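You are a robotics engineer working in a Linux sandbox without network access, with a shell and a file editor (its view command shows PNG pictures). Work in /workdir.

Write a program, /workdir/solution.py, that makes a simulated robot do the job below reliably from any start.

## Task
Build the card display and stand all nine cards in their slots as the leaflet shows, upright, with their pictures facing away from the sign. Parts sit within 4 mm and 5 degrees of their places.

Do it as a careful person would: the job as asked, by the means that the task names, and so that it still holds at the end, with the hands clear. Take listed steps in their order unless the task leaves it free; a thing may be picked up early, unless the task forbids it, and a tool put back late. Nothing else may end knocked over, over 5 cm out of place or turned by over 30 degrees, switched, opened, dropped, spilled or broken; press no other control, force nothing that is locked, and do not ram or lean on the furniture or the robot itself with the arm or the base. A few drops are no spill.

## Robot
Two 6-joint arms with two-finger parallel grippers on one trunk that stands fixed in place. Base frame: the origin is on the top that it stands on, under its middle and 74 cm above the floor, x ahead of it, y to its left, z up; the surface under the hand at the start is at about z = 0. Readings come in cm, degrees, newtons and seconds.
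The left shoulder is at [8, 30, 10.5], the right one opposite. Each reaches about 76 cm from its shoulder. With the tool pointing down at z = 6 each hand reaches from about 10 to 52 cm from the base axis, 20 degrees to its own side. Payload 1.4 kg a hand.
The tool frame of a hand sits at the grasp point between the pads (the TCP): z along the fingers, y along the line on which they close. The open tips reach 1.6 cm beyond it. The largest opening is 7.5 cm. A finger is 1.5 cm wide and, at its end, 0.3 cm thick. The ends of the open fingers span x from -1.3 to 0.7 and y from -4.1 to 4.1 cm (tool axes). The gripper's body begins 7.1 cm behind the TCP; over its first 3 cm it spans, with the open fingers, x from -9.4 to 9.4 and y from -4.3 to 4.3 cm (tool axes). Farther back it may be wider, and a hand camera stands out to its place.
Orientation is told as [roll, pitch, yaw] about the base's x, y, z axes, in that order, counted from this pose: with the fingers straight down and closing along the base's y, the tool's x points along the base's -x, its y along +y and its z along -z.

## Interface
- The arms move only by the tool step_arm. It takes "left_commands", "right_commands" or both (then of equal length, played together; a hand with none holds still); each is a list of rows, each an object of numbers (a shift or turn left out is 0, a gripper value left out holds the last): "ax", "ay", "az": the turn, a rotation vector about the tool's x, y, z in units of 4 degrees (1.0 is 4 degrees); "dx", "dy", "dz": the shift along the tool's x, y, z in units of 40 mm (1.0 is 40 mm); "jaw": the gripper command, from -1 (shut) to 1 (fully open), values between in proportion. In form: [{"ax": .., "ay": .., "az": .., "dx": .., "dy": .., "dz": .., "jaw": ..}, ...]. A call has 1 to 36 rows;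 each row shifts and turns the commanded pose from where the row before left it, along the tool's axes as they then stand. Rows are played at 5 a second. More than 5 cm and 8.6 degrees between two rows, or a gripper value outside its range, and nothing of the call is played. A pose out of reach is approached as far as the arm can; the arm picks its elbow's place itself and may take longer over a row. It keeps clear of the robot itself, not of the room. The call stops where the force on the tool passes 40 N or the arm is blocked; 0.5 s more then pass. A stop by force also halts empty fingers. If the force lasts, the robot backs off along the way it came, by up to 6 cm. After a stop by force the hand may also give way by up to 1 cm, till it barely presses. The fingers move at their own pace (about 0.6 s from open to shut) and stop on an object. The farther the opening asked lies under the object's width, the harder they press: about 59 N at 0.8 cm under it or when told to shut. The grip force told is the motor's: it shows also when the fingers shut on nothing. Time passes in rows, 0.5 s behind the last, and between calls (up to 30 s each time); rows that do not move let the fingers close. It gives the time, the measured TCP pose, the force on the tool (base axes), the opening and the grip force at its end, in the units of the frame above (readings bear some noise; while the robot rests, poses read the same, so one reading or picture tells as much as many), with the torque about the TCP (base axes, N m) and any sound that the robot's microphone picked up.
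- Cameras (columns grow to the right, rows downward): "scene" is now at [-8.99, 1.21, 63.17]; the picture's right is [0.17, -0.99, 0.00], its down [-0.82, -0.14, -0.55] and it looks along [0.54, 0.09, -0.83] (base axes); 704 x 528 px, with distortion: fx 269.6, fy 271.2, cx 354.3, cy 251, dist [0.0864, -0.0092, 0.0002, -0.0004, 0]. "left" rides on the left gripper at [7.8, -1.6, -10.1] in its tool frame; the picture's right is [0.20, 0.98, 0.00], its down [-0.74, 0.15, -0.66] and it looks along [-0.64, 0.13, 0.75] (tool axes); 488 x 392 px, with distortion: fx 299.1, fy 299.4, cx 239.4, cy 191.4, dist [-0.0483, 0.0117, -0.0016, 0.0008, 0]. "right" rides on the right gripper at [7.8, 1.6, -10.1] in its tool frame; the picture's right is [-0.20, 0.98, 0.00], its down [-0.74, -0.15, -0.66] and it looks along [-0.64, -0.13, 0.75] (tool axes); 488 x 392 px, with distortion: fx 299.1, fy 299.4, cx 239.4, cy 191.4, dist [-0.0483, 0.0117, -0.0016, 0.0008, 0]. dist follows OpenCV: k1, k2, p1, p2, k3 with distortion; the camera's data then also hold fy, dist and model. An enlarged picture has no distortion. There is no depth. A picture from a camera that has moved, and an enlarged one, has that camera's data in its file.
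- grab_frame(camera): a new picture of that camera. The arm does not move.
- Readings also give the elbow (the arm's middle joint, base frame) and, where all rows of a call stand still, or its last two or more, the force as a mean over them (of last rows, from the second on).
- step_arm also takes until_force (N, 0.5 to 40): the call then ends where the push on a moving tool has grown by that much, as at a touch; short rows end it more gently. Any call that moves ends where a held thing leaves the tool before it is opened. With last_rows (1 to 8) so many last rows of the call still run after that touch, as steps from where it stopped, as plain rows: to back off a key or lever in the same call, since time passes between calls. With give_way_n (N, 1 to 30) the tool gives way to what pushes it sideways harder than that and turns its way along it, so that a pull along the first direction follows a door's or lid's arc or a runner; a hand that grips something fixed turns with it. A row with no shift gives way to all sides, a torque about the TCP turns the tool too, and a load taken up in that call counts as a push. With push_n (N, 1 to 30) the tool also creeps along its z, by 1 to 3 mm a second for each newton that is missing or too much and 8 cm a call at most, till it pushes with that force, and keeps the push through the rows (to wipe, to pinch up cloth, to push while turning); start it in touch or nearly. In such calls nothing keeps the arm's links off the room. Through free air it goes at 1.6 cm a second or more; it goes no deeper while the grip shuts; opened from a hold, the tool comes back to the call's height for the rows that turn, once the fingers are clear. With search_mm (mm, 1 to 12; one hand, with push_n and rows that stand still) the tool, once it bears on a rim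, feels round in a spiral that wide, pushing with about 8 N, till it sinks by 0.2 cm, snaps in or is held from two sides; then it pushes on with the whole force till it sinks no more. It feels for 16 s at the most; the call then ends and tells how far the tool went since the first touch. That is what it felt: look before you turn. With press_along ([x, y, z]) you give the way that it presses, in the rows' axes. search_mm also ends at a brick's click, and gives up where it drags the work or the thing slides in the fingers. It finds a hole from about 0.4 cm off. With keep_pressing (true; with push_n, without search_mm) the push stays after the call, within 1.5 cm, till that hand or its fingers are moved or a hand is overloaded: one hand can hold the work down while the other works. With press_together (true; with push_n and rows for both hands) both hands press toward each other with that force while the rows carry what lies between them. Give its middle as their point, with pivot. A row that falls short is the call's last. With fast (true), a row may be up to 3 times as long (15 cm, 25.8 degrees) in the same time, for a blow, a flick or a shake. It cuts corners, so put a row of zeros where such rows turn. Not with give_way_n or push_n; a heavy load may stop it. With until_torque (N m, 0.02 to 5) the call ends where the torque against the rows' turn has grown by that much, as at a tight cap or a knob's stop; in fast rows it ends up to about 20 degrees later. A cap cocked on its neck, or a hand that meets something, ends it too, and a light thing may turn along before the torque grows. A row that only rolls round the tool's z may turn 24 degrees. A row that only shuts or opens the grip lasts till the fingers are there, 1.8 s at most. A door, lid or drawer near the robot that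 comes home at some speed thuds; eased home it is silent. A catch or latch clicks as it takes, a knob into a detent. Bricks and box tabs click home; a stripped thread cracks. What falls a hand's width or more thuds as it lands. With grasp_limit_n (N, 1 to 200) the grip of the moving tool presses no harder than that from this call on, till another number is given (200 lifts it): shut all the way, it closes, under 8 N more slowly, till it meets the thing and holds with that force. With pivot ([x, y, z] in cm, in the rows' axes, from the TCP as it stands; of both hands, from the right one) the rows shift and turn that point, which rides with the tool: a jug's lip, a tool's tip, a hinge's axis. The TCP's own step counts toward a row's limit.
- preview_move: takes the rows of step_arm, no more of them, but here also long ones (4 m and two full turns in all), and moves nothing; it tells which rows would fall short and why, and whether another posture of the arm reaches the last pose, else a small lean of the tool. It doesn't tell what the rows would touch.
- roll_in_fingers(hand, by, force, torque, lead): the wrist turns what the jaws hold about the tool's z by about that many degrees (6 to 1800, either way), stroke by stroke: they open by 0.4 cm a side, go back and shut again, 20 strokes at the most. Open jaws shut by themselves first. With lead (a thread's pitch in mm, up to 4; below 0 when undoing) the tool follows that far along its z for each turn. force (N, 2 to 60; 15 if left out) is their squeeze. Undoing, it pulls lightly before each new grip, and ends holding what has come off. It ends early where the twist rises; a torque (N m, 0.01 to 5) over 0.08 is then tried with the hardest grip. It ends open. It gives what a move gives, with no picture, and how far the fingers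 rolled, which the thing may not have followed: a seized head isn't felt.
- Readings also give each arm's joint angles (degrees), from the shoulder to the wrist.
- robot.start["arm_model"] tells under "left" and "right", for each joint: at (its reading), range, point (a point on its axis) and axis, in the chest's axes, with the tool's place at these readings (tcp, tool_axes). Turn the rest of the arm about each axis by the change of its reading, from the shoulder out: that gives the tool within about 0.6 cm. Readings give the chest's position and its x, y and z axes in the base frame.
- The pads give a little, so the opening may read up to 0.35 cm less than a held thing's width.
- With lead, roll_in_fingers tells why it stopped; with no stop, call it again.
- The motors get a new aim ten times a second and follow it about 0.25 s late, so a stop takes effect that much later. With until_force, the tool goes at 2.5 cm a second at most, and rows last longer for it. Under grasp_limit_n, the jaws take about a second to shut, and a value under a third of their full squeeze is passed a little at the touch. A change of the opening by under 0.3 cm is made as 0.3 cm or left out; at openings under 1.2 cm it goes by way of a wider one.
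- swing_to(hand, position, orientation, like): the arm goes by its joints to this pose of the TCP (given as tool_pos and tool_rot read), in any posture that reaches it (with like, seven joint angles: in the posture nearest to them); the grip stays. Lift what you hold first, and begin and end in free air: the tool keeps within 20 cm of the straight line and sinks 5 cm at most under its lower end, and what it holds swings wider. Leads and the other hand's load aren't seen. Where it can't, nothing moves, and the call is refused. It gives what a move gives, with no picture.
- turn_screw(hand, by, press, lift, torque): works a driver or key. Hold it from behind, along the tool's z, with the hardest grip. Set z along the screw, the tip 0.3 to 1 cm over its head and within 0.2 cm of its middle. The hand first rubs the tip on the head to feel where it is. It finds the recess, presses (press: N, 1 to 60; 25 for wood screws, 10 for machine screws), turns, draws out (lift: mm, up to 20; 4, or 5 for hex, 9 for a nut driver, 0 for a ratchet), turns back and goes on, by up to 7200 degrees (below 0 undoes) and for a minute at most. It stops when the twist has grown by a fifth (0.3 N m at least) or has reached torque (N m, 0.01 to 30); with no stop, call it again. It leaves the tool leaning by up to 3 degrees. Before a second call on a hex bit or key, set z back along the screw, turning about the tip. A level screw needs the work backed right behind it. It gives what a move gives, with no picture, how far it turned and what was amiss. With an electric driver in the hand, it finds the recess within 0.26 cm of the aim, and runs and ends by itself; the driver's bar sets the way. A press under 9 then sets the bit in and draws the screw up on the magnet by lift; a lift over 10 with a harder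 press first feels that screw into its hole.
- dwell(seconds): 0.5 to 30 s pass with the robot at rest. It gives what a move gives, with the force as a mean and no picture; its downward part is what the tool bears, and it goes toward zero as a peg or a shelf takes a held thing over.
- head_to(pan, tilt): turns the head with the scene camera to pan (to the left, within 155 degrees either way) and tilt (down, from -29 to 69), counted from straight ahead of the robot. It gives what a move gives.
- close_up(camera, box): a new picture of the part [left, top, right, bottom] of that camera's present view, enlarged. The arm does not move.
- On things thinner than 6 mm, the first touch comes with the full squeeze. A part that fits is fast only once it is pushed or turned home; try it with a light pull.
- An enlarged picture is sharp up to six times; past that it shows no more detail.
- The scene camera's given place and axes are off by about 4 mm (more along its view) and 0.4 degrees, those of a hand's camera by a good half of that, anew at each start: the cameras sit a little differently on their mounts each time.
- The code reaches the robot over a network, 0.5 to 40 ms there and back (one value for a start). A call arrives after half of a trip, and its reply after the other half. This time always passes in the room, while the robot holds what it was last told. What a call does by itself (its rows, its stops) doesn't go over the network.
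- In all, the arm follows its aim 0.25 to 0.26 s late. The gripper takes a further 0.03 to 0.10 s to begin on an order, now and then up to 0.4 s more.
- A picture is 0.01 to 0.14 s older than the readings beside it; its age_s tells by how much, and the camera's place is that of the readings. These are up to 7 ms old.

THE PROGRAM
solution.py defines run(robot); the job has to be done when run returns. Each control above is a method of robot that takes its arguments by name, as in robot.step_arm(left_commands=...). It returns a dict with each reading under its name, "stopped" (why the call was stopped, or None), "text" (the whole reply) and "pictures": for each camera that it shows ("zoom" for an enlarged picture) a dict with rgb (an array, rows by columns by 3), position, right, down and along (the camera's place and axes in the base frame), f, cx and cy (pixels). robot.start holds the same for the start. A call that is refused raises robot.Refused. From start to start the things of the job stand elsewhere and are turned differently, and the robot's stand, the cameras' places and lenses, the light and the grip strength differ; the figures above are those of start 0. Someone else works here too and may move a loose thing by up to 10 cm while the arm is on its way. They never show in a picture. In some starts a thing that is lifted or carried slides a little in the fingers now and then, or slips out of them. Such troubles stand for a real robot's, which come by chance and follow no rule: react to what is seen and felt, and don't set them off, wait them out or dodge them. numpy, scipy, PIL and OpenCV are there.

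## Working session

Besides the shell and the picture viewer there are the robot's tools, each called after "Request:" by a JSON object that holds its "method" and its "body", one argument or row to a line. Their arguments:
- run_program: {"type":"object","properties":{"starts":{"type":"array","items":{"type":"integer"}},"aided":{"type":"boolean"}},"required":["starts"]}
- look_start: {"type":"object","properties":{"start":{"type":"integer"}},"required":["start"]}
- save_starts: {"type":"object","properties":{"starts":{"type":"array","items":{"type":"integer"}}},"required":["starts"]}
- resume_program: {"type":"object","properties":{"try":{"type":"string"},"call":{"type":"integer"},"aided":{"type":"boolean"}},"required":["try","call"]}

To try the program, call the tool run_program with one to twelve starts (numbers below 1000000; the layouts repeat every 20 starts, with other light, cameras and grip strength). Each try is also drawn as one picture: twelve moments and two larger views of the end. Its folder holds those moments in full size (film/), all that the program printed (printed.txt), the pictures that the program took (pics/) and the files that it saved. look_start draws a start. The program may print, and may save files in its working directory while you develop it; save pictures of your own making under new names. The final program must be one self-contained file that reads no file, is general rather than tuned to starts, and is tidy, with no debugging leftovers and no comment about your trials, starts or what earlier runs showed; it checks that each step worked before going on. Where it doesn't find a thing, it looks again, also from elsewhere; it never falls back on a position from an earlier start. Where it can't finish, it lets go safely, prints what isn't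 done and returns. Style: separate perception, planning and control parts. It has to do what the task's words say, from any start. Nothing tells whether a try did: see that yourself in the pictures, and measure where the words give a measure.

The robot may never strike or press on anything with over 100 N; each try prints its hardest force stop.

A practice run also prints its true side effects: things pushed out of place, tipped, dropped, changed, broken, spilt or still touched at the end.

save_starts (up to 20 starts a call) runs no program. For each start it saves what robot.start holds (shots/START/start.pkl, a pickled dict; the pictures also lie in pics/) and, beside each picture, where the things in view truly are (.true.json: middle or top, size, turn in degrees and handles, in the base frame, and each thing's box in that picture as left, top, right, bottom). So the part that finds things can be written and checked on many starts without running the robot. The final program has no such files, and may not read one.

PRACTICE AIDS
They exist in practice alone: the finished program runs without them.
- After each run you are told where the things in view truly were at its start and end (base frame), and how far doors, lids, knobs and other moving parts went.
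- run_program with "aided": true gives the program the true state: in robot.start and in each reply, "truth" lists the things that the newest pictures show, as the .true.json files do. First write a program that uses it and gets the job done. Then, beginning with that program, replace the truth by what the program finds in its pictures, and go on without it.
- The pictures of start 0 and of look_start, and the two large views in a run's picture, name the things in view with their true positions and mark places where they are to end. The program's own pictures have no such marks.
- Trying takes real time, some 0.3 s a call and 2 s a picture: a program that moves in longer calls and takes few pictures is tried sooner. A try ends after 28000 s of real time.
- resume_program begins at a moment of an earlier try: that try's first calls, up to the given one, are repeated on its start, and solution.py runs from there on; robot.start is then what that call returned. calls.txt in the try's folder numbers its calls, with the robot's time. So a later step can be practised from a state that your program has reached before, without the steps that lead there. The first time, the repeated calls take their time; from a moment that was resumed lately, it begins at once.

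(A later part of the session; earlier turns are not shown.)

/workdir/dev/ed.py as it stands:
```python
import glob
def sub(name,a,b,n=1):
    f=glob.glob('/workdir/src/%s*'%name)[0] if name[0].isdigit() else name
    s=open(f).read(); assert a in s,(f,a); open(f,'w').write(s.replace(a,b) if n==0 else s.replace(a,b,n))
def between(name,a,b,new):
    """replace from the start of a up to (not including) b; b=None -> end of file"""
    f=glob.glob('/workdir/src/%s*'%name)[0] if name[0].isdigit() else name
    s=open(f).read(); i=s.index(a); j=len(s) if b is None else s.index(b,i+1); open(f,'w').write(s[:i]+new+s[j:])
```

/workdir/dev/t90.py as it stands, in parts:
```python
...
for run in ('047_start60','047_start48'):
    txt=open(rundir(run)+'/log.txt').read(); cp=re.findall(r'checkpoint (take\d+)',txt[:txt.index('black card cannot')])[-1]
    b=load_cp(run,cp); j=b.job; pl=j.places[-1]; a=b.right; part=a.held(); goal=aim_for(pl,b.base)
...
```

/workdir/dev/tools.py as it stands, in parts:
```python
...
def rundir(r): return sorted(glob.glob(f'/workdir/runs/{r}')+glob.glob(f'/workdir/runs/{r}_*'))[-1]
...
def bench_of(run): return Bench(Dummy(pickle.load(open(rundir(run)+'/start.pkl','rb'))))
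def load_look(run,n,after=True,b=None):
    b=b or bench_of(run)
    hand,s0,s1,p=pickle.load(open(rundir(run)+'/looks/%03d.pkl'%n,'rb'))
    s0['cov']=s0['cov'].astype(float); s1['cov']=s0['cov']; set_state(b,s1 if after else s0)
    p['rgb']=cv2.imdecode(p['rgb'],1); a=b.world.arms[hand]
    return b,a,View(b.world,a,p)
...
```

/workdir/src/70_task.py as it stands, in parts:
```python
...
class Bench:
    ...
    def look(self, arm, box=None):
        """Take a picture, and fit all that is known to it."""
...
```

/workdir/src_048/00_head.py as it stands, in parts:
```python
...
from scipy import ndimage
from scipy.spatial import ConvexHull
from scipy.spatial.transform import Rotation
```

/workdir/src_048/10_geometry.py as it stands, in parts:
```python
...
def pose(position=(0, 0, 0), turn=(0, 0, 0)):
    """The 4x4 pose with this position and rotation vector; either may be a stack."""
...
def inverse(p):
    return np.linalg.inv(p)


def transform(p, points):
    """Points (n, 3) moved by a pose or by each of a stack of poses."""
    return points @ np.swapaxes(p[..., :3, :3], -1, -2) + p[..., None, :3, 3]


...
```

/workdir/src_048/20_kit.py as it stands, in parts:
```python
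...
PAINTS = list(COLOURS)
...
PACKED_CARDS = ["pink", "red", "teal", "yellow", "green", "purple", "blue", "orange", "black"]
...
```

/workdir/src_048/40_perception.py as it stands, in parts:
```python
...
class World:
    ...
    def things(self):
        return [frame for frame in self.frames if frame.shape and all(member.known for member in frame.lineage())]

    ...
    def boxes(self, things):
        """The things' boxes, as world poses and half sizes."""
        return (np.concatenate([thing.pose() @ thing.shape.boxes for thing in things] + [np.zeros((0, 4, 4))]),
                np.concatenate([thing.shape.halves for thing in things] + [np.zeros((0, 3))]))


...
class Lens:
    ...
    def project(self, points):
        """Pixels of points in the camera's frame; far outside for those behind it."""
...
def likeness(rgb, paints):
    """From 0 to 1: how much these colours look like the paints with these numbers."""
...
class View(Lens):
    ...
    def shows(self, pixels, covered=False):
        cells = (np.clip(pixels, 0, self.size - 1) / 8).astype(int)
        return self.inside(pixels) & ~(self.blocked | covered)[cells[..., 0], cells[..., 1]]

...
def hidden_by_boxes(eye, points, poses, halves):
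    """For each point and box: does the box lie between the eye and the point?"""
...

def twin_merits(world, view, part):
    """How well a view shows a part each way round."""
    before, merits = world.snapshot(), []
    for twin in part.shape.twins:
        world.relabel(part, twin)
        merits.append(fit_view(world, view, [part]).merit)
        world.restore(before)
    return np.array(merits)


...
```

```bash
cd /workdir; grep -l "left the tool" runs/*/log.txt | while read f; do grep -B14 "TROUBLE.*left the tool" $f | grep -E "approach|in hand" | tail -1 | awk -v f=$f '{print f, $1,$2,$3,$4}'; done | sed 's/runs\///; s/\/log.txt//' | column -c 200; ls runs | wc -l; grep -l "black card" runs/*/log.txt | wc -l; du -sh runs; df -h /workdir | tail -1
```

```text
128
70
11G	runs
/dev/vda        252G   13G   70G  15% /bash: column: command not found
```

```bash
cd /workdir; sed -n 291,560p src/50_planning.py; cat dev/tools.py
```

```text
    def gaps(self, poses, other, other_poses):
        """The gap between the grippers for each pair of tool poses."""
        result = np.zeros((len(poses), len(other_poses)))
        points = transform(other_poses, other.balls[:, :3]).astype(np.float32)
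        for row, to_tool in zip(result, inverse(poses).astype(np.float32)):
            cells = np.rint((points @ to_tool[:3, :3].T + (to_tool[:3, 3] - self.LOW)) / self.CELL).astype(int)
            cells = np.clip(cells, 0, np.array(self.field.shape) - 1)
            row[:] = (self.field[cells[..., 0], cells[..., 1], cells[..., 2]] - other.balls[:, 3]).min(1)
        return result


MEETING_LOW, MEETING_HIGH = np.array([18.0, -22, 16]), np.array([48.0, 22, 46])
HANDOVER_COST, FAILURE_COST, MOST_GRIPS = 1.3, 1.6, 130


class Leg:
    """One arm's share in moving a part: its grip, and the part's pose when it takes over from the other arm."""

    def __init__(self, arm, grip, width):
        self.arm, self.grip, self.width, self.meeting = arm, grip, width, None

    @classmethod
    def of(cls, arm):
        """The leg on which an arm now is."""
        return cls(arm, inverse(arm.held().local), arm.held().width)

    def grips(self):
        return Grips(self.grip[None], np.array([self.width]), np.zeros(1))


class TransferPlanner:
    """Chooses the grips, and the handovers between them, that get a part from where it is to where it belongs."""

    def __init__(self, world, random):
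        self.world, self.random = world, random
        self.arms = list(world.arms.values())
        self.spaces, self.grips = {}, {}
        self.failures = []      # where something went wrong: the part, the leg, and how far the leg is to blame

    def space(self, arm, width):
        if (arm, width) not in self.spaces:
            self.spaces[arm, width] = GripperSpace(arm, finger_opening(width))
        return self.spaces[arm, width]

    def all_grips(self, arm, shape, rescue=False):
        if (arm, shape, rescue) not in self.grips:
            chosen = shape.rescues == rescue
            self.grips[arm, shape, rescue] = Grips.of(arm, shape, shape.grips[chosen], shape.widths[chosen], 0.2 if rescue else 0.3)
        return self.grips[arm, shape, rescue]

    def rated(self, arm, part, where, depth, grips):
        room = Room(self.world, arm, [part], other_arm=False)
        merits = Station(room, part.shape, where, depth, grips).merits if len(grips) else 0.0
        for failed, leg, blame in self.failures:
            if failed is part and leg.arm is arm:
                shifts, turns = size_of(inverse(leg.grip) @ grips.poses)
                merits = merits - blame * FAILURE_COST * np.exp(-(shifts / 2.5) ** 2 - (turns / (20 * DEG)) ** 2)
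        return Grips(grips.poses, grips.widths, grips.merits + merits)

    def best_leg(self, part, wheres, depth, choice=lambda grips: grips):
        """The best grip of either arm on a part that stays in its place, and has room at each of these poses."""
        options = []
        for arm in self.arms:
            grips = choice(self.all_grips(arm, part.shape))
            for where in wheres:
                grips = self.rated(arm, part, where, depth, grips[np.isfinite(grips.merits)])
            options += [(merit, Leg(arm, *grip)) for merit, *grip in zip(grips.merits, grips.poses, grips.widths)]
        merit, leg = max(options, key=lambda option: option[0], default=(-np.inf, None))
        return leg if np.isfinite(merit) else None

    def some(self, grips):
        """The better grips, with chance in the choice so that they differ."""
        order = np.argsort(-grips.merits - self.random.uniform(0, 1, len(grips)))[:MOST_GRIPS]
        return grips[order[np.isfinite(grips.merits[order])]]

    def plan(self, part, where, depth):
        """The legs of the best way found, with its merit."""
        shape, options, starts, ends = part.shape, [], {}, {}
        for arm in self.arms:
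            grips = self.all_grips(arm, shape)
            ends[arm] = self.rated(arm, part, where, depth, grips)
            if part.parent not in self.world.tools():
                starts[arm] = self.rated(arm, part, part.pose(), part.depth, grips)
                direct = Grips(grips.poses, grips.widths, starts[arm].merits + ends[arm].merits - grips.merits)
                if part.pose()[2, 2] < 0.7 and shape.rescues.any():
                    starts[arm] += self.rated(arm, part, part.pose(), part.depth, self.all_grips(arm, shape, rescue=True))
            elif part.parent is arm.tool:
                starts[arm] = Leg.of(arm).grips()
                direct = self.rated(arm, part, where, depth, starts[arm])
            else:
                continue
            best = direct.merits.argmax()
            options.append((direct.merits[best], [Leg(arm, direct.poses[best], direct.widths[best])]))
        merit, legs = max(options, key=lambda option: option[0])
        stages = {arm: [self.some(grips)] for arm, grips in starts.items() if np.isfinite(grips.merits).any()}
        for count in (1, 2, 3):
            for first, before in stages.items():
                arms = [self.arms[(self.arms.index(first) + k) % 2] for k in range(count + 1)]
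                if count > 1:
                    before.append(self.some(self.between(arms[-2], shape, before[-1], arms[-3])))
                bound = before[0].merits.max() + ends[arms[-1]].merits.max(initial=-np.inf) - count * HANDOVER_COST
                if bound > merit:
                    found = self.chain(part, arms, before + [self.some(ends[arms[-1]])], merit)
                    merit, legs = found or (merit, legs)
        return merit, legs if np.isfinite(merit) else None

    def between(self, arm, shape, before, giver):
        """Grips that may serve on the way, rated by the room that they leave to the giver's."""
        grips = self.all_grips(arm, shape)
        grips = grips[self.random.permutation(len(grips))[:3 * MOST_GRIPS]]
        fits = self.pairings(giver, before[:20], arm, grips)
        return Grips(grips.poses, grips.widths, np.where(np.isfinite(fits).any(0), grips.merits, -np.inf))

    def pairings(self, giver, given, taker, taken):
        """The merit of each handover from one of these grips to one of those."""
        gaps = np.zeros((len(given), len(taken)))
        for width, other_width in itertools.product(np.unique(given.widths), np.unique(taken.widths)):
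            rows, columns = np.flatnonzero(given.widths == width), np.flatnonzero(taken.widths == other_width)
            gaps[np.ix_(rows, columns)] = self.space(giver, width).gaps(
                given.poses[rows], self.space(taker, other_width), taken.poses[columns])
        return np.where(gaps > 0.8, -0.5 / np.clip(gaps, 0.8, 3.0) - HANDOVER_COST, -np.inf)

    def chain(self, part, arms, stages, floor):
        """The best run of grips, one from each stage, for whose handovers the arms can meet."""
        if not all(map(len, stages)):
            return None
        tables = [self.pairings(arms[k], stages[k], arms[k + 1], stages[k + 1]) for k in range(len(arms) - 1)]
        for _ in range(12):
            totals, choices = stages[0].merits, []
            for table, stage in zip(tables, stages[1:]):
                choices.append((totals[:, None] + table).argmax(0))
                totals = (totals[:, None] + table).max(0) + stage.merits
            if totals.max() <= floor:
                return None
            picks = [totals.argmax()]
            for choice in choices[::-1]:
                picks.insert(0, choice[picks[0]])
            legs = [Leg(arm, stage.poses[k], stage.widths[k]) for arm, stage, k in zip(arms, stages, picks)]
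            for k, (giver, taker) in enumerate(zip(legs, legs[1:])):
                taker.meeting = self.meeting(part, giver, taker)
                if taker.meeting is None:
                    alike = [np.abs(stage.poses[:, :3, :3] - leg.grip[:3, :3]).max((1, 2)) < 0.3
                             for stage, leg in ((stages[k], giver), (stages[k + 1], taker))]
                    tables[k][np.ix_(*alike)] = -np.inf
                    break
            else:
                return totals.max(), legs
        return None

    def meeting(self, part, giver, taker, tries=25000):
        """A pose of the part in the air at which both arms reach their grips with room to spare."""
        poses = pose(self.random.uniform(MEETING_LOW, MEETING_HIGH, (tries, 3)),
                     Rotation.random(tries, self.random).as_rotvec()) @ pose(-part.shape.middle)
        merits = np.zeros(tries)
        for back, leg in itertools.product((0, 5), (giver, taker)):
            slack = leg.arm.slack(leg.arm.solve(poses @ leg.grip @ pose(-back * Z)))
            poses, merits = poses[slack > 5], (merits - 1 / np.clip(slack, 1, 20))[slack > 5]
        merits -= 0.003 * poses[:, 2, 3]
        for where in poses[np.argsort(-merits)[:60]]:
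            if all(self.has_room(part, where, *legs) for legs in ((giver, taker), (taker, giver))):
                return where
        return None

    def has_room(self, part, where, leg, other_leg):
        arm, other = leg.arm, other_leg.arm
        room, opening = Room(self.world, arm, [part], other_arm=False), finger_opening(leg.width)
        postures = arm.solve(where @ leg.grip @ pose(np.outer((0, -5), Z)))
        if room.gaps(postures, opening, transform(inverse(leg.grip), part.shape.skin)).min() < 2.5:
            return False
        (centres, radii), (others, other_radii) = (arm.balls(postures, opening),
                                                   other.balls(other.solve(where @ other_leg.grip), opening))
        links = sum(map(len, arm.links[:3]))
        gaps = np.linalg.norm(centres[:, :links, None] - others, axis=-1) - radii[:links, None] - other_radii
        return gaps.min() > 2.5 and box_distances(transform(inverse(where), centres[0, :links]), part.shape.boxes,
                                                  part.shape.halves).min() > 6.5


def aim_for(place, base):
    """Where a part has to go: its place, moved along with the parts that it sits on."""
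    nominal = base.pose() @ place.local
    wanted = transform(nominal, place.ends)
    actual = np.array([point if support is None else
                       transform(support.part.pose() @ inverse(base.pose() @ support.local), point[None])[0]
                       for point, support in zip(wanted, place.supports)])
    turn = np.cross(unit(wanted[1] - wanted[0]), unit(actual[1] - actual[0]))
    return pose(actual.mean(0), turn) @ pose(-wanted.mean(0)) @ nominal


def push_stroke(card, seat):
    """Between which two poses beside its seat a hand works that pushes a leaning card upright."""
    top = transform(inverse(seat) @ card.pose(), CARD_HEIGHT * Z[None])[0, 1]
    return seat @ pose(0.7 * top * Y), seat @ pose(-0.2 * np.sign(top) * Y)


def pushing(grips):
    """Those of a card's grips that serve to push it, best at the middle of its top. They may lean away from the sign."""
    grips, top = grips[grips.poses[:, 2, 3] > 7], pose(CARD_HEIGHT * Z)
    merits = grips.merits + 0.4 * (grips.poses[:, 2, 3] - CARD_HEIGHT) - 0.25 * np.abs(grips.poses[:, 0, 3])
    upright, leaning, steep = (Grips(top @ pose(turn=lean * DEG * X) @ inverse(top) @ grips.poses, grips.widths, merits - lean / 11)
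                               for lean in (0, 6, 12))
    return upright + leaning + steep


def next_aim(misses, capture):
    """Where a part most likely goes in, given where it did not and how far off it may be."""
    grid = np.stack(np.meshgrid(*[np.linspace(-3, 3, 31)] * 2, indexing="ij"), -1)
    chance = (1 + np.sum(grid ** 2, -1) / 1.5) ** -3.0
    for miss in misses:
        chance *= 1 - 0.8 * np.exp(-np.sum((grid - miss / capture) ** 4, -1))
    return grid.reshape(-1, 2)[ndimage.gaussian_filter(chance, 3.0).argmax()] * capture


def resting_posture(room, random, tries=20000):
    """A free posture in which the held part is just over the bare table, and lies as flat as it can."""
    arm, part = room.arm, room.arm.held()
    tools = pose(random.uniform(MEETING_LOW, MEETING_HIGH, (tries, 3)) * (1, 2, 0), Rotation.random(tries, random).as_rotvec())
    tools = tools[tools[:, 2, 2] < -0.3]
    tools = shifted(tools, np.outer(0.7 - transform(tools, arm.load())[..., 2].min(1), Z))
    postures = arm.solve(tools[np.argsort((tools @ part.local @ pose(part.shape.middle))[:, 2, 3])])
    postures = postures[arm.slack(postures) > 8]
    return next(iter(postures[room.gaps(postures, finger_opening(part.width), arm.load()) > 0.5]), None)


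def viewpoints(room, target, distances, random, count, ceiling=0.0):
    """Free postures from which the arm's camera has the target in the open part of its picture."""
    arm, tries = room.arm, 30000
    rise, around = np.arcsin(random.uniform(0.2, 1, tries)), random.uniform(0, 2 * np.pi, tries)
    back = np.c_[np.cos(rise) * np.cos(around), np.cos(rise) * np.sin(around), np.sin(rise)]
    right = unit(np.cross(back, random.standard_normal((tries, 3))))
    cameras = from_axes(right, np.cross(right, back), -back, target + back * random.uniform(*distances, (tries, 1)))
    cameras = cameras @ pose(turn=np.c_[random.uniform(-24, -10, tries), random.uniform(-12, 12, tries),
                                        np.zeros(tries)] * DEG)
    postures = arm.solve(cameras @ inverse(arm.camera.local))
    postures = postures[arm.slack(postures) > 6]
    postures = postures[close_to_home(arm, postures)]
    centres, radii = arm.balls(postures, arm.opening)
    upper = len(arm.links[0])
    lowest = (centres[:, upper:, 2] - radii[upper:]).min(1)
    postures = postures[(lowest > ceiling) & ((postures[:, 1] < 15) | (ceiling == 0))][:4 * count]
    return postures[room.gaps(postures, arm.opening) > 2.0][:count]


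def gain_of_view(world, arm, posture, things, matter, points=None):
    """How much surer a picture of these points from this posture would make us of what matters (rows of unknowns)."""
    now, moved = arm.read, np.abs(posture - arm.joints).max() > 0.1
    arm.read = arm.reading(posture)
    samples = Samples(world, Sight(arm, points), things, 9.0)
    rates = samples.rates(world) if len(samples.rows) > 8 else np.zeros((0, len(world.covariance)))
    arm.read = now
    if not len(rates):
        return 0.0
    rates = np.linalg.qr(rates * np.sqrt(samples.trust() / 2)[:, None], mode="r")
    covariance = world.covariance.copy()
    if moved:
        covariance[arm.tool.unknowns], covariance[:, arm.tool.unknowns] = 0, 0
        covariance[arm.tool.unknowns, arm.tool.unknowns] = np.diag(JOINT_PLAY ** 2)
    cross = matter @ covariance @ rates.T
    before = np.eye(len(matter)) + matter @ covariance @ matter.T
    after = before - cross @ np.linalg.solve(np.eye(len(rates)) + rates @ covariance @ rates.T, cross.T)
    return 0.5 * (np.linalg.slogdet(before)[1] - np.linalg.slogdet(after)[1])
import sys,json,glob,pickle,os,time
_src=''.join(open(f).read() for f in sorted(glob.glob('/workdir/src/[0-9]*.py'))+['/workdir/dev/x_common.py'])
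open('/tmp/sol_dev.py','w').write(_src); sys.path.insert(0,'/tmp')
from sol_dev import *
import sol_dev
def load(f):
    c=json.load(open(f.replace('.png','.json')))
    c={k:(np.array(v) if isinstance(v,list) else v) for k,v in c.items()}
    c['rgb']=cv2.imread(f)[:,:,::-1].copy(); return c
def grid(ims,out='/workdir/view/a.png',cols=2):
    h=max(i.shape[0] for i in ims);w=max(i.shape[1] for i in ims);cols=min(cols,len(ims));rows=(len(ims)+cols-1)//cols
    S=np.zeros((rows*h,cols*w,3),np.uint8)
    for k,i in enumerate(ims):
        r,c=divmod(k,cols);S[r*h:r*h+i.shape[0],c*w:c*w+i.shape[1]]=i
    cv2.imwrite(out,S)
def rundir(r): return sorted(glob.glob(f'/workdir/runs/{r}')+glob.glob(f'/workdir/runs/{r}_*'))[-1]
class Dummy:
    Refused=Exception
    def __init__(s,start): s.start=start
def bench_of(run): return Bench(Dummy(pickle.load(open(rundir(run)+'/start.pkl','rb'))))
def load_look(run,n,after=True,b=None):
    b=b or bench_of(run)
    hand,s0,s1,p=pickle.load(open(rundir(run)+'/looks/%03d.pkl'%n,'rb'))
    s0['cov']=s0['cov'].astype(float); s1['cov']=s0['cov']; set_state(b,s1 if after else s0)
    p['rgb']=cv2.imdecode(p['rgb'],1); a=b.world.arms[hand]
    return b,a,View(b.world,a,p)
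def looks_of(run): return sorted(int(os.path.basename(f)[:-4]) for f in glob.glob(rundir(run)+'/looks/*.pkl'))
def raw(v,s=1): return cv2.resize(np.clip(v.rgb[:,:,::-1],0,255).astype(np.uint8),None,fx=s,fy=s,interpolation=cv2.INTER_CUBIC)
def rectify(v,frame,xr,yr,s=30,step=1):
    xs=np.arange(xr[0]*s,xr[1]*s)/s;ys=np.arange(yr[1]*s,yr[0]*s,-1)/s
    P=np.stack(np.broadcast_arrays(xs[None],ys[:,None],0),-1).reshape(-1,3)
    px=v.project(transform(inverse(v.camera.pose())@frame,P)).reshape(len(ys),len(xs),2)
    im=np.clip(v.colours(px)[:,:,::-1],0,255).astype(np.uint8).copy();im[~v.inside(px,0)]=0
    for x in np.arange(np.ceil(xr[0]/step)*step,xr[1],step):
        u=int(round((x-xr[0])*s));cv2.putText(im,'%g'%x,(u-5,10),0,.33,(255,255,0),1)
        for y in np.arange(np.ceil(yr[0]/step)*step,yr[1],step):
            w=int(round((yr[1]-y)*s));cv2.circle(im,(u,w),1,(255,0,0),-1);cv2.putText(im,'%g'%y,(0,w+4),0,.33,(255,255,0),1)
    return im
def load_cp(run,name):
    b=bench_of(run); b.job=Job(b); set_state(b,pickle.load(open(rundir(run)+'/cp_%s.pkl'%name,'rb'))[1]); return b
def binding(w,arm,q,opening,ignore=()):
    c,r=arm.balls(q[None],opening); c=c[0]; out=[]
    for t in w.things():
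        if t in ignore or t.parent is arm.tool: continue
        d=box_distances(c,*w.boxes([t]))-r; out.append((round(d.min(),2),t.name,int(d.argmin())))
    R=Room(w,arm); d=np.linalg.norm(c[6:,None]-R.rounds[:,:3],axis=-1)-r[6:,None]-R.rounds[:,3]; out.append((round(d.min(),2),'round',np.unravel_index(d.argmin(),d.shape)))
    return sorted(out,key=lambda o:o[0])[:4]
def plays(run):
    out=[]; f=open(rundir(run)+'/plays.pkl','rb')
    while True:
        try: out.append(pickle.load(f))
        except EOFError: return out
```

```bash
cd /workdir; grep -l "left the tool" runs/*/log.txt | while read f; do grep -B14 "TROUBLE.*left the tool" $f | grep -E "approach|in hand" | tail -1 | awk -v f=$f '{printf "%s %s %s %s %s; ", f, $1,$2,$3,$4}'; done | sed 's/runs\///g; s/\/log.txt//g'; echo; grep -H "^found" runs/04[3-9]*/log.txt runs/05*/log.txt | cut -c6-150; echo; grep -H "in hand" runs/050*/log.txt | python3 -c "
import sys,re
for l in sys.stdin:
    m=re.findall(r'\[([^\]]*)\]',l)
    if len(m)<2: continue
    a=[float(x) for x in m[0].split()];b=[float(x) for x in m[1].split()]
    if max(map(abs,a))>0.5 or max(map(abs,b))>5: print(l[5:].strip()[:120])
"
```

```text
041_start38 in hand shelf 0.8490406552026438; 047_start47 approach right sign way; 048_start63 approach right shelf way; 050_start65 approach right shelf way; 050_start66 approach right shelf way; 050_start79 approach right shelf way; 
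047_start47/log.txt:found sign [ 62.04 -25.36   0.19] [0.   0.01 1.  ] 0.0 was [ 61.61 -24.88   5.92] 0.963963963963964
048_start63/log.txt:found shelf [ 71.55 -34.36   0.27] [-0.   -0.02  1.  ] 0.0 was [ 72.48 -34.08   6.2 ] 0.929756078359892
050_start65/log.txt:found shelf [ 63.89 -26.93   0.34] [0.   0.01 1.  ] 0.0 was [ 64.21 -26.94   2.65] 0.8284261626105348
050_start66/log.txt:found shelf [ 66.42 -28.46   0.35] [0.   0.01 1.  ] 0.0 was [ 66.58 -28.17   2.93] 0.9095344230638328
050_start79/log.txt:found shelf [ 70.69 -31.93   0.31] [-0.   -0.02  1.  ] 0.0 was [ 71.38 -31.91   4.48] 0.9940476190476191
```

```bash
cd /workdir; cp -r src src_050; cd dev; cat > e9.py <<'EOF'
from ed import *
sub('00','from scipy.spatial import ConvexHull','from scipy.optimize import linear_sum_assignment\nfrom scipy.spatial import ConvexHull')
sub('40','''def twin_merits(world, view, part):''','''def paint_evidence(world, view, part, paints):
    """How much each of these paints suits the spots of a part that a view shows."""
    camera, points = view.camera.pose(), transform(part.pose(), part.shape.spots[:, :3])
    poses, halves = world.boxes([thing for thing in world.things() if thing is not part])
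    pixels = view.project(transform(inverse(camera), points))
    shown = view.shows(pixels) & ~hidden_by_boxes(camera[:3, 3], points, poses, halves + 0.2).any(1)
    colours = view.colours(pixels[None, shown])[0]
    return np.array([np.log(likeness(colours, PAINTS.index(paint)) + 0.02).sum() for paint in paints])


def twin_merits(world, view, part):''')
EOF
python3 e9.py; cat > t97.py <<'EOF'
from tools import *
for run in sorted(glob.glob('/workdir/runs/0[45][08]_start*')):
    run=os.path.basename(run); b=bench_of(run); L=open(rundir(run)+'/log.txt').read().split('checkpoint get_to_know')[0]
    import re
    ns=[int(m[0]) for m in re.findall(r'\[(\d+)\] look.*white tray (\d+)/([\d.]+)(?!\S)',L) if int(m[1])>250 and float(m[2])>0.6][-8:]
    tot=0; out=[]
    for n in ns:
        b,a,v=load_look(run,n,True,b)
        E=np.array([paint_evidence(b.world,v,c,PACKED_CARDS) for c in b.cards]); tot=tot+E
        def margin(E):
            best=-1e9
            for i in range(9):
                F=E.copy();F[i,i]=-1e6; r,c=linear_sum_assignment(-F); best=max(best,F[r,c].sum())
            return np.trace(E)-best
        out.append('%.0f'%margin(E))
    print(run,' '.join(out),'| all %.0f'%margin(tot))
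EOF
python3 t97.py
```

```text
Traceback (most recent call last):
  File "/workdir/dev/t97.py", line 16, in <module>
    print(run,' '.join(out),'| all %.0f'%margin(tot))
                                         ^^^^^^
NameError: name 'margin' is not defined
```

```bash
cd /workdir/dev; ls -d ../runs/0[45][08]_start* | tr '\n' ' ' | cut -c1-300; echo; grep look ../runs/050_start61/log.txt | sed -n 8,14p | cut -c1-160; sed -i "s#0\[45\]\[08\]_start\*'))#048_start*')+glob.glob('/workdir/runs/050_start*'))#; s#>250#>120#" t97.py; python3 t97.py
```

```text
../runs/040_start12 ../runs/048_start61 ../runs/048_start63 ../runs/048_start64 ../runs/048_start65 ../runs/048_start66 ../runs/048_start69 ../runs/048_start70 ../runs/048_start71 ../runs/048_start72 ../runs/048_start73 ../runs/048_start74 ../runs/048_start75 ../runs/050_start61 ../runs/050_start65 

  [20] look right z1.0 base 247/0.97 white tray 170/0.77 green tray 289/0.96
  [22] look right z1.0 base 110/0.85 white tray 569/0.74
  [24] look right z1.0 base 101/0.96 green tray 546/0.89
  [26] look right z1.0 
  [29] look right z1.0 base 198/0.80 white tray 225/0.73
  [31] look right z1.0 base 73/0.77 green tray 475/0.93
  [33] look right z1.0 base 256/0.93 white tray 48/0.84 green tray 21/0.70
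048_start61 20 0 0 11 -5 4 0 -8 | all 83
048_start63 12 0 5 10 0 19 0 0 | all 96
048_start64 11 0 0 18 0 15 0 0 | all 84
048_start65 17 0 0 0 0 11 0 0 | all 76
048_start66 0 0 0 0 0 11 0 0 | all 72
048_start69 0 3 0 0 16 -4 4 0 | all 82
048_start70 0 0 0 0 0 0 0 10 | all 91
048_start71 11 0 0 4 0 0 0 0 | all 51
048_start72 14 0 0 0 0 0 21 0 | all 82
048_start73 0 0 0 0 0 0 0 0 | all 70
048_start74 0 0 0 0 14 0 0 0 | all 63
048_start75 0 0 0 0 10 0 0 0 | all 30
050_start61 20 18 4 0 -2 0 1 0 | all 78
050_start65 11 0 0 0 18 17 0 6 | all 94
050_start66 3 18 0 0 0 12 0 0 | all 83
050_start72 0 0 0 0 12 0 4 0 | all 67
050_start76 0 15 0 0 8 0 0 0 | all 92
050_start77 0 24 0 0 14 4 0 0 | all 55
050_start78 0 0 0 0 15 0 12 0 | all 76
050_start79 0 0 0 0 0 0 0 0 | all 69
050_start80 20 0 0 0 -2 0 0 0 | all 67
050_start82 12 0 0 0 3 0 10 0 | all 75
050_start87 14 5 0 0 0 4 0 0 | all 83
050_start88 5 0 0 20 0 8 0 0 | all 57
```

```bash
cd /workdir/dev; cat > t98.py <<'EOF'
import glob,re,sys,numpy as np
np.set_printoptions(precision=2,suppress=True,linewidth=200)
D=[];F=[]
for f in sorted(glob.glob('/workdir/runs/%s_start*/log.txt'%sys.argv[1])):
    sits={};tr={};L=open(f).read()
    for l in L.splitlines():
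        m=re.match(r'  sits (.*?) ([\d.]+) \[(.*?)\] \[(.*?)\]',l)
        if m: sits[m[1]]=(np.array(m[3].split(),float),np.array(m[4].split(),float))
        m=re.match(r'truth (.*?) \[(.*?)\] yaw (\S+) tilt (\S+)',l)
        if m: tr[m[1]]=(np.array(m[2].split(),float),float(m[3]),float(m[4]))
    worst=sorted(((np.linalg.norm(v[0]),k) for k,v in sits.items()),reverse=True)[:3]
    print(f.split('/')[-2],'straighten',L.count('\nstraighten'),'reseat',L.count('\nreseat'),' '.join('%s %.2f(%s)'%(k.split()[0],d,'%.2f'%np.linalg.norm(tr[k][0]) if k in tr else '?') for d,k in worst))
    for k in tr:
        if np.linalg.norm(tr[k][0])<1: D.append((k,*(tr[k][0]-sits[k][0]),np.linalg.norm(tr[k][0]),np.linalg.norm(sits[k][0]),tr[k][2]-np.hypot(*sits[k][1][:2])))
for kind in ('side','shelf','post','sign','card'):
    A=np.array([d[1:] for d in D if kind in d[0]])
    if len(A): print(kind,len(A),'mean',A.mean(0),'sd',A.std(0),'max',np.abs(A).max(0),'excess',(A[:,3]-A[:,4]).max().round(2))
EOF
python3 t98.py 050
```

```text
050_start61 straighten 5 reseat 0 black 0.31(?) teal 0.27(?) orange 0.26(0.21)
050_start65 straighten 2 reseat 0 right 0.21(0.06) green 0.18(0.19) pink 0.16(0.26)
050_start66 straighten 7 reseat 0 green 0.28(0.25) pink 0.24(0.18) right 0.17(0.06)
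050_start72 straighten 2 reseat 0 black 0.24(?) orange 0.19(0.16) blue 0.17(0.16)
050_start76 straighten 3 reseat 0 orange 0.28(0.28) red 0.26(0.21) teal 0.22(?)
050_start77 straighten 1 reseat 0 pink 0.23(0.34) black 0.18(?) orange 0.18(0.09)
050_start78 straighten 3 reseat 0 teal 0.21(?) orange 0.21(0.14) purple 0.20(0.13)
050_start79 straighten 2 reseat 0 teal 0.28(?) purple 0.28(0.32) green 0.27(0.29)
050_start80 straighten 2 reseat 0 green 0.31(0.29) purple 0.27(0.31) right 0.21(0.08)
050_start82 straighten 5 reseat 1 black 0.23(?) right 0.21(0.06) orange 0.19(0.14)
050_start87 straighten 11 reseat 0 red 0.28(0.23) purple 0.26(0.20) green 0.25(0.22)
050_start88 straighten 3 reseat 0 purple 0.25(0.16) pink 0.21(0.18) black 0.20(?)
side 24 mean [ 0.02 -0.   -0.02  0.07  0.05 -0.35] sd [0.04 0.05 0.02 0.04 0.02 0.22] max [0.11 0.09 0.07 0.15 0.1  1.3 ] excess 0.08
shelf 36 mean [ 0.02  0.05 -0.01  0.1   0.09 -0.13] sd [0.07 0.05 0.01 0.05 0.04 0.08] max [0.21 0.14 0.04 0.21 0.16 0.33] excess 0.12
post 24 mean [ 0.01  0.07 -0.1   0.05  0.14 -0.44] sd [0.06 0.06 0.   0.03 0.03 0.27] max [0.14 0.19 0.1  0.12 0.21 1.12] excess -0.0
sign 12 mean [ 0.    0.12 -0.05  0.08  0.1  -0.22] sd [0.06 0.03 0.   0.03 0.02 0.15] max [0.1  0.19 0.05 0.13 0.14 0.53] excess 0.06
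card 85 mean [ 0.01  0.06  0.04  0.17  0.15 -0.33] sd [0.06 0.05 0.01 0.07 0.07 0.23] max [0.15 0.22 0.05 0.34 0.31 0.71] excess 0.14
```

```bash
cd /workdir/dev; cat > t99.py <<'EOF'
import glob,re,sys,numpy as np
np.set_printoptions(precision=2,suppress=True,linewidth=200)
R={}
for f in sorted(glob.glob('/workdir/runs/%s_start*/log.txt'%sys.argv[1])):
    sits={};tr={};L=open(f).read()
    for l in L.splitlines():
        m=re.match(r'  sits (.*?) ([\d.]+) \[(.*?)\] \[(.*?)\]',l)
        if m: sits[m[1]]=(np.array(m[3].split(),float),np.array(m[4].split(),float))
        m=re.match(r'truth (.*?) \[(.*?)\] yaw (\S+) tilt (\S+)',l)
        if m: tr[m[1]]=(np.array(m[2].split(),float),float(m[3]),float(m[4]))
    for k in tr:
        if np.linalg.norm(tr[k][0])<1: R.setdefault(k,[]).append(np.r_[tr[k][0],sits[k][0],tr[k][2],sits[k][1]])
    print(f.split('/')[-2][4:],'dy',np.array([tr[k][0][1]-sits[k][0][1] for k in tr if np.linalg.norm(tr[k][0])<1]))
for k,A in R.items():
    A=np.array(A); print('%-13s'%k,len(A),'true',A[:,:3].mean(0),A[:,:2].std(0),'meas',A[:,3:6].mean(0),A[:,3:5].std(0),'rx',A[:,7].mean().round(1))
EOF
python3 t99.py 050
```

```text
start61 dy [-0.05 -0.09  0.01  0.04  0.02  0.11 -0.03  0.14  0.05  0.    0.06  0.02  0.01  0.07  0.08]
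start65 dy [0.05 0.07 0.01 0.06 0.09 0.   0.19 0.12 0.07 0.09 0.12 0.08 0.03 0.07 0.06]
start66 dy [-0.01  0.06  0.04  0.07  0.12  0.12  0.1   0.15  0.08  0.02  0.12  0.09  0.12  0.14  0.07]
start72 dy [-0.01  0.   -0.04  0.05  0.07  0.06 -0.02  0.07  0.    0.09  0.01  0.05  0.07  0.07  0.1 ]
start76 dy [ 0.02 -0.05  0.03  0.03  0.06  0.03  0.01  0.13  0.04  0.05  0.02  0.05  0.05  0.04  0.05]
start77 dy [ 0.07 -0.01  0.1   0.06  0.01  0.08  0.11  0.13  0.07  0.1   0.06  0.13  0.13  0.13  0.09]
start78 dy [ 0.07 -0.06  0.    0.01  0.04  0.05  0.1   0.11  0.01  0.1   0.01  0.09  0.09  0.1   0.08]
start79 dy [-0.07  0.01 -0.02 -0.07 -0.05 -0.02  0.07  0.11  0.   -0.01 -0.04  0.05 -0.02  0.02 -0.01]
start80 dy [ 0.03 -0.08  0.01  0.06  0.1   0.    0.13  0.08  0.03 -0.03  0.03  0.02  0.06 -0.02 -0.01  0.04]
start82 dy [ 0.02 -0.01  0.08  0.14  0.08  0.1   0.18  0.19  0.08  0.1   0.02  0.08  0.1   0.15  0.22]
start87 dy [-0.02  0.02  0.05  0.06  0.02  0.02  0.08  0.11  0.09  0.07  0.1   0.04  0.06  0.02  0.01]
start88 dy [ 0.07 -0.04  0.07  0.13  0.08  0.05  0.05  0.13  0.05  0.1   0.18  0.11  0.08  0.08  0.07]
left side     12 true [ 0.02 -0.    0.  ] [0.04 0.05] meas [-0.   -0.02  0.03] [0.01 0.03] rx 0.2
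right side    12 true [ 0.02 -0.04  0.  ] [0.03 0.07] meas [-0.   -0.03  0.01] [0.02 0.03] rx 0.3
front shelf   12 true [ 0.03 -0.01  0.  ] [0.05 0.08] meas [ 0.01 -0.04  0.  ] [0.04 0.05] rx 0.0
middle shelf  12 true [ 0.06 -0.01  0.  ] [0.06 0.08] meas [ 0.03 -0.06  0.  ] [0.04 0.04] rx 0.1
back shelf    12 true [ 0.05 -0.04  0.  ] [0.06 0.09] meas [ 0.03 -0.09  0.02] [0.05 0.06] rx -0.0
left post     12 true [ 0.01 -0.01  0.  ] [0.05 0.04] meas [ 0.   -0.06  0.1 ] [0.04 0.03] rx 0.3
right post    12 true [ 0.01 -0.03  0.  ] [0.04 0.03] meas [-0.   -0.11  0.1 ] [0.03 0.05] rx 0.5
sign          12 true [ 0.01  0.03 -0.05] [0.05 0.04] meas [ 0.01 -0.09  0.  ] [0.04 0.02] rx 0.1
red card      12 true [ 0.05 -0.07  0.05] [0.1  0.09] meas [ 0.02 -0.11  0.  ] [0.07 0.08] rx 0.7
blue card     12 true [ 0.06 -0.01  0.05] [0.09 0.08] meas [ 0.03 -0.07  0.  ] [0.07 0.04] rx 0.3
yellow card   12 true [ 0.01 -0.    0.05] [0.07 0.1 ] meas [ 0.02 -0.06  0.  ] [0.07 0.06] rx 0.3
green card    12 true [ 0.1  -0.04  0.05] [0.12 0.14] meas [ 0.09 -0.11  0.01] [0.09 0.11] rx 0.5
pink card     12 true [ 0.13 -0.03  0.05] [0.09 0.13] meas [ 0.13 -0.1   0.01] [0.05 0.1 ] rx 0.3
purple card   12 true [0.14 0.   0.04] [0.08 0.13] meas [ 0.13 -0.07  0.  ] [0.06 0.12] rx -0.1
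orange card   12 true [ 0.04 -0.07  0.05] [0.11 0.1 ] meas [ 0.04 -0.14  0.02] [0.09 0.08] rx 0.4
teal card     1 true [ 0.08 -0.02  0.05] [0. 0.] meas [-0.02 -0.06  0.  ] [0. 0.] rx 0.3
```

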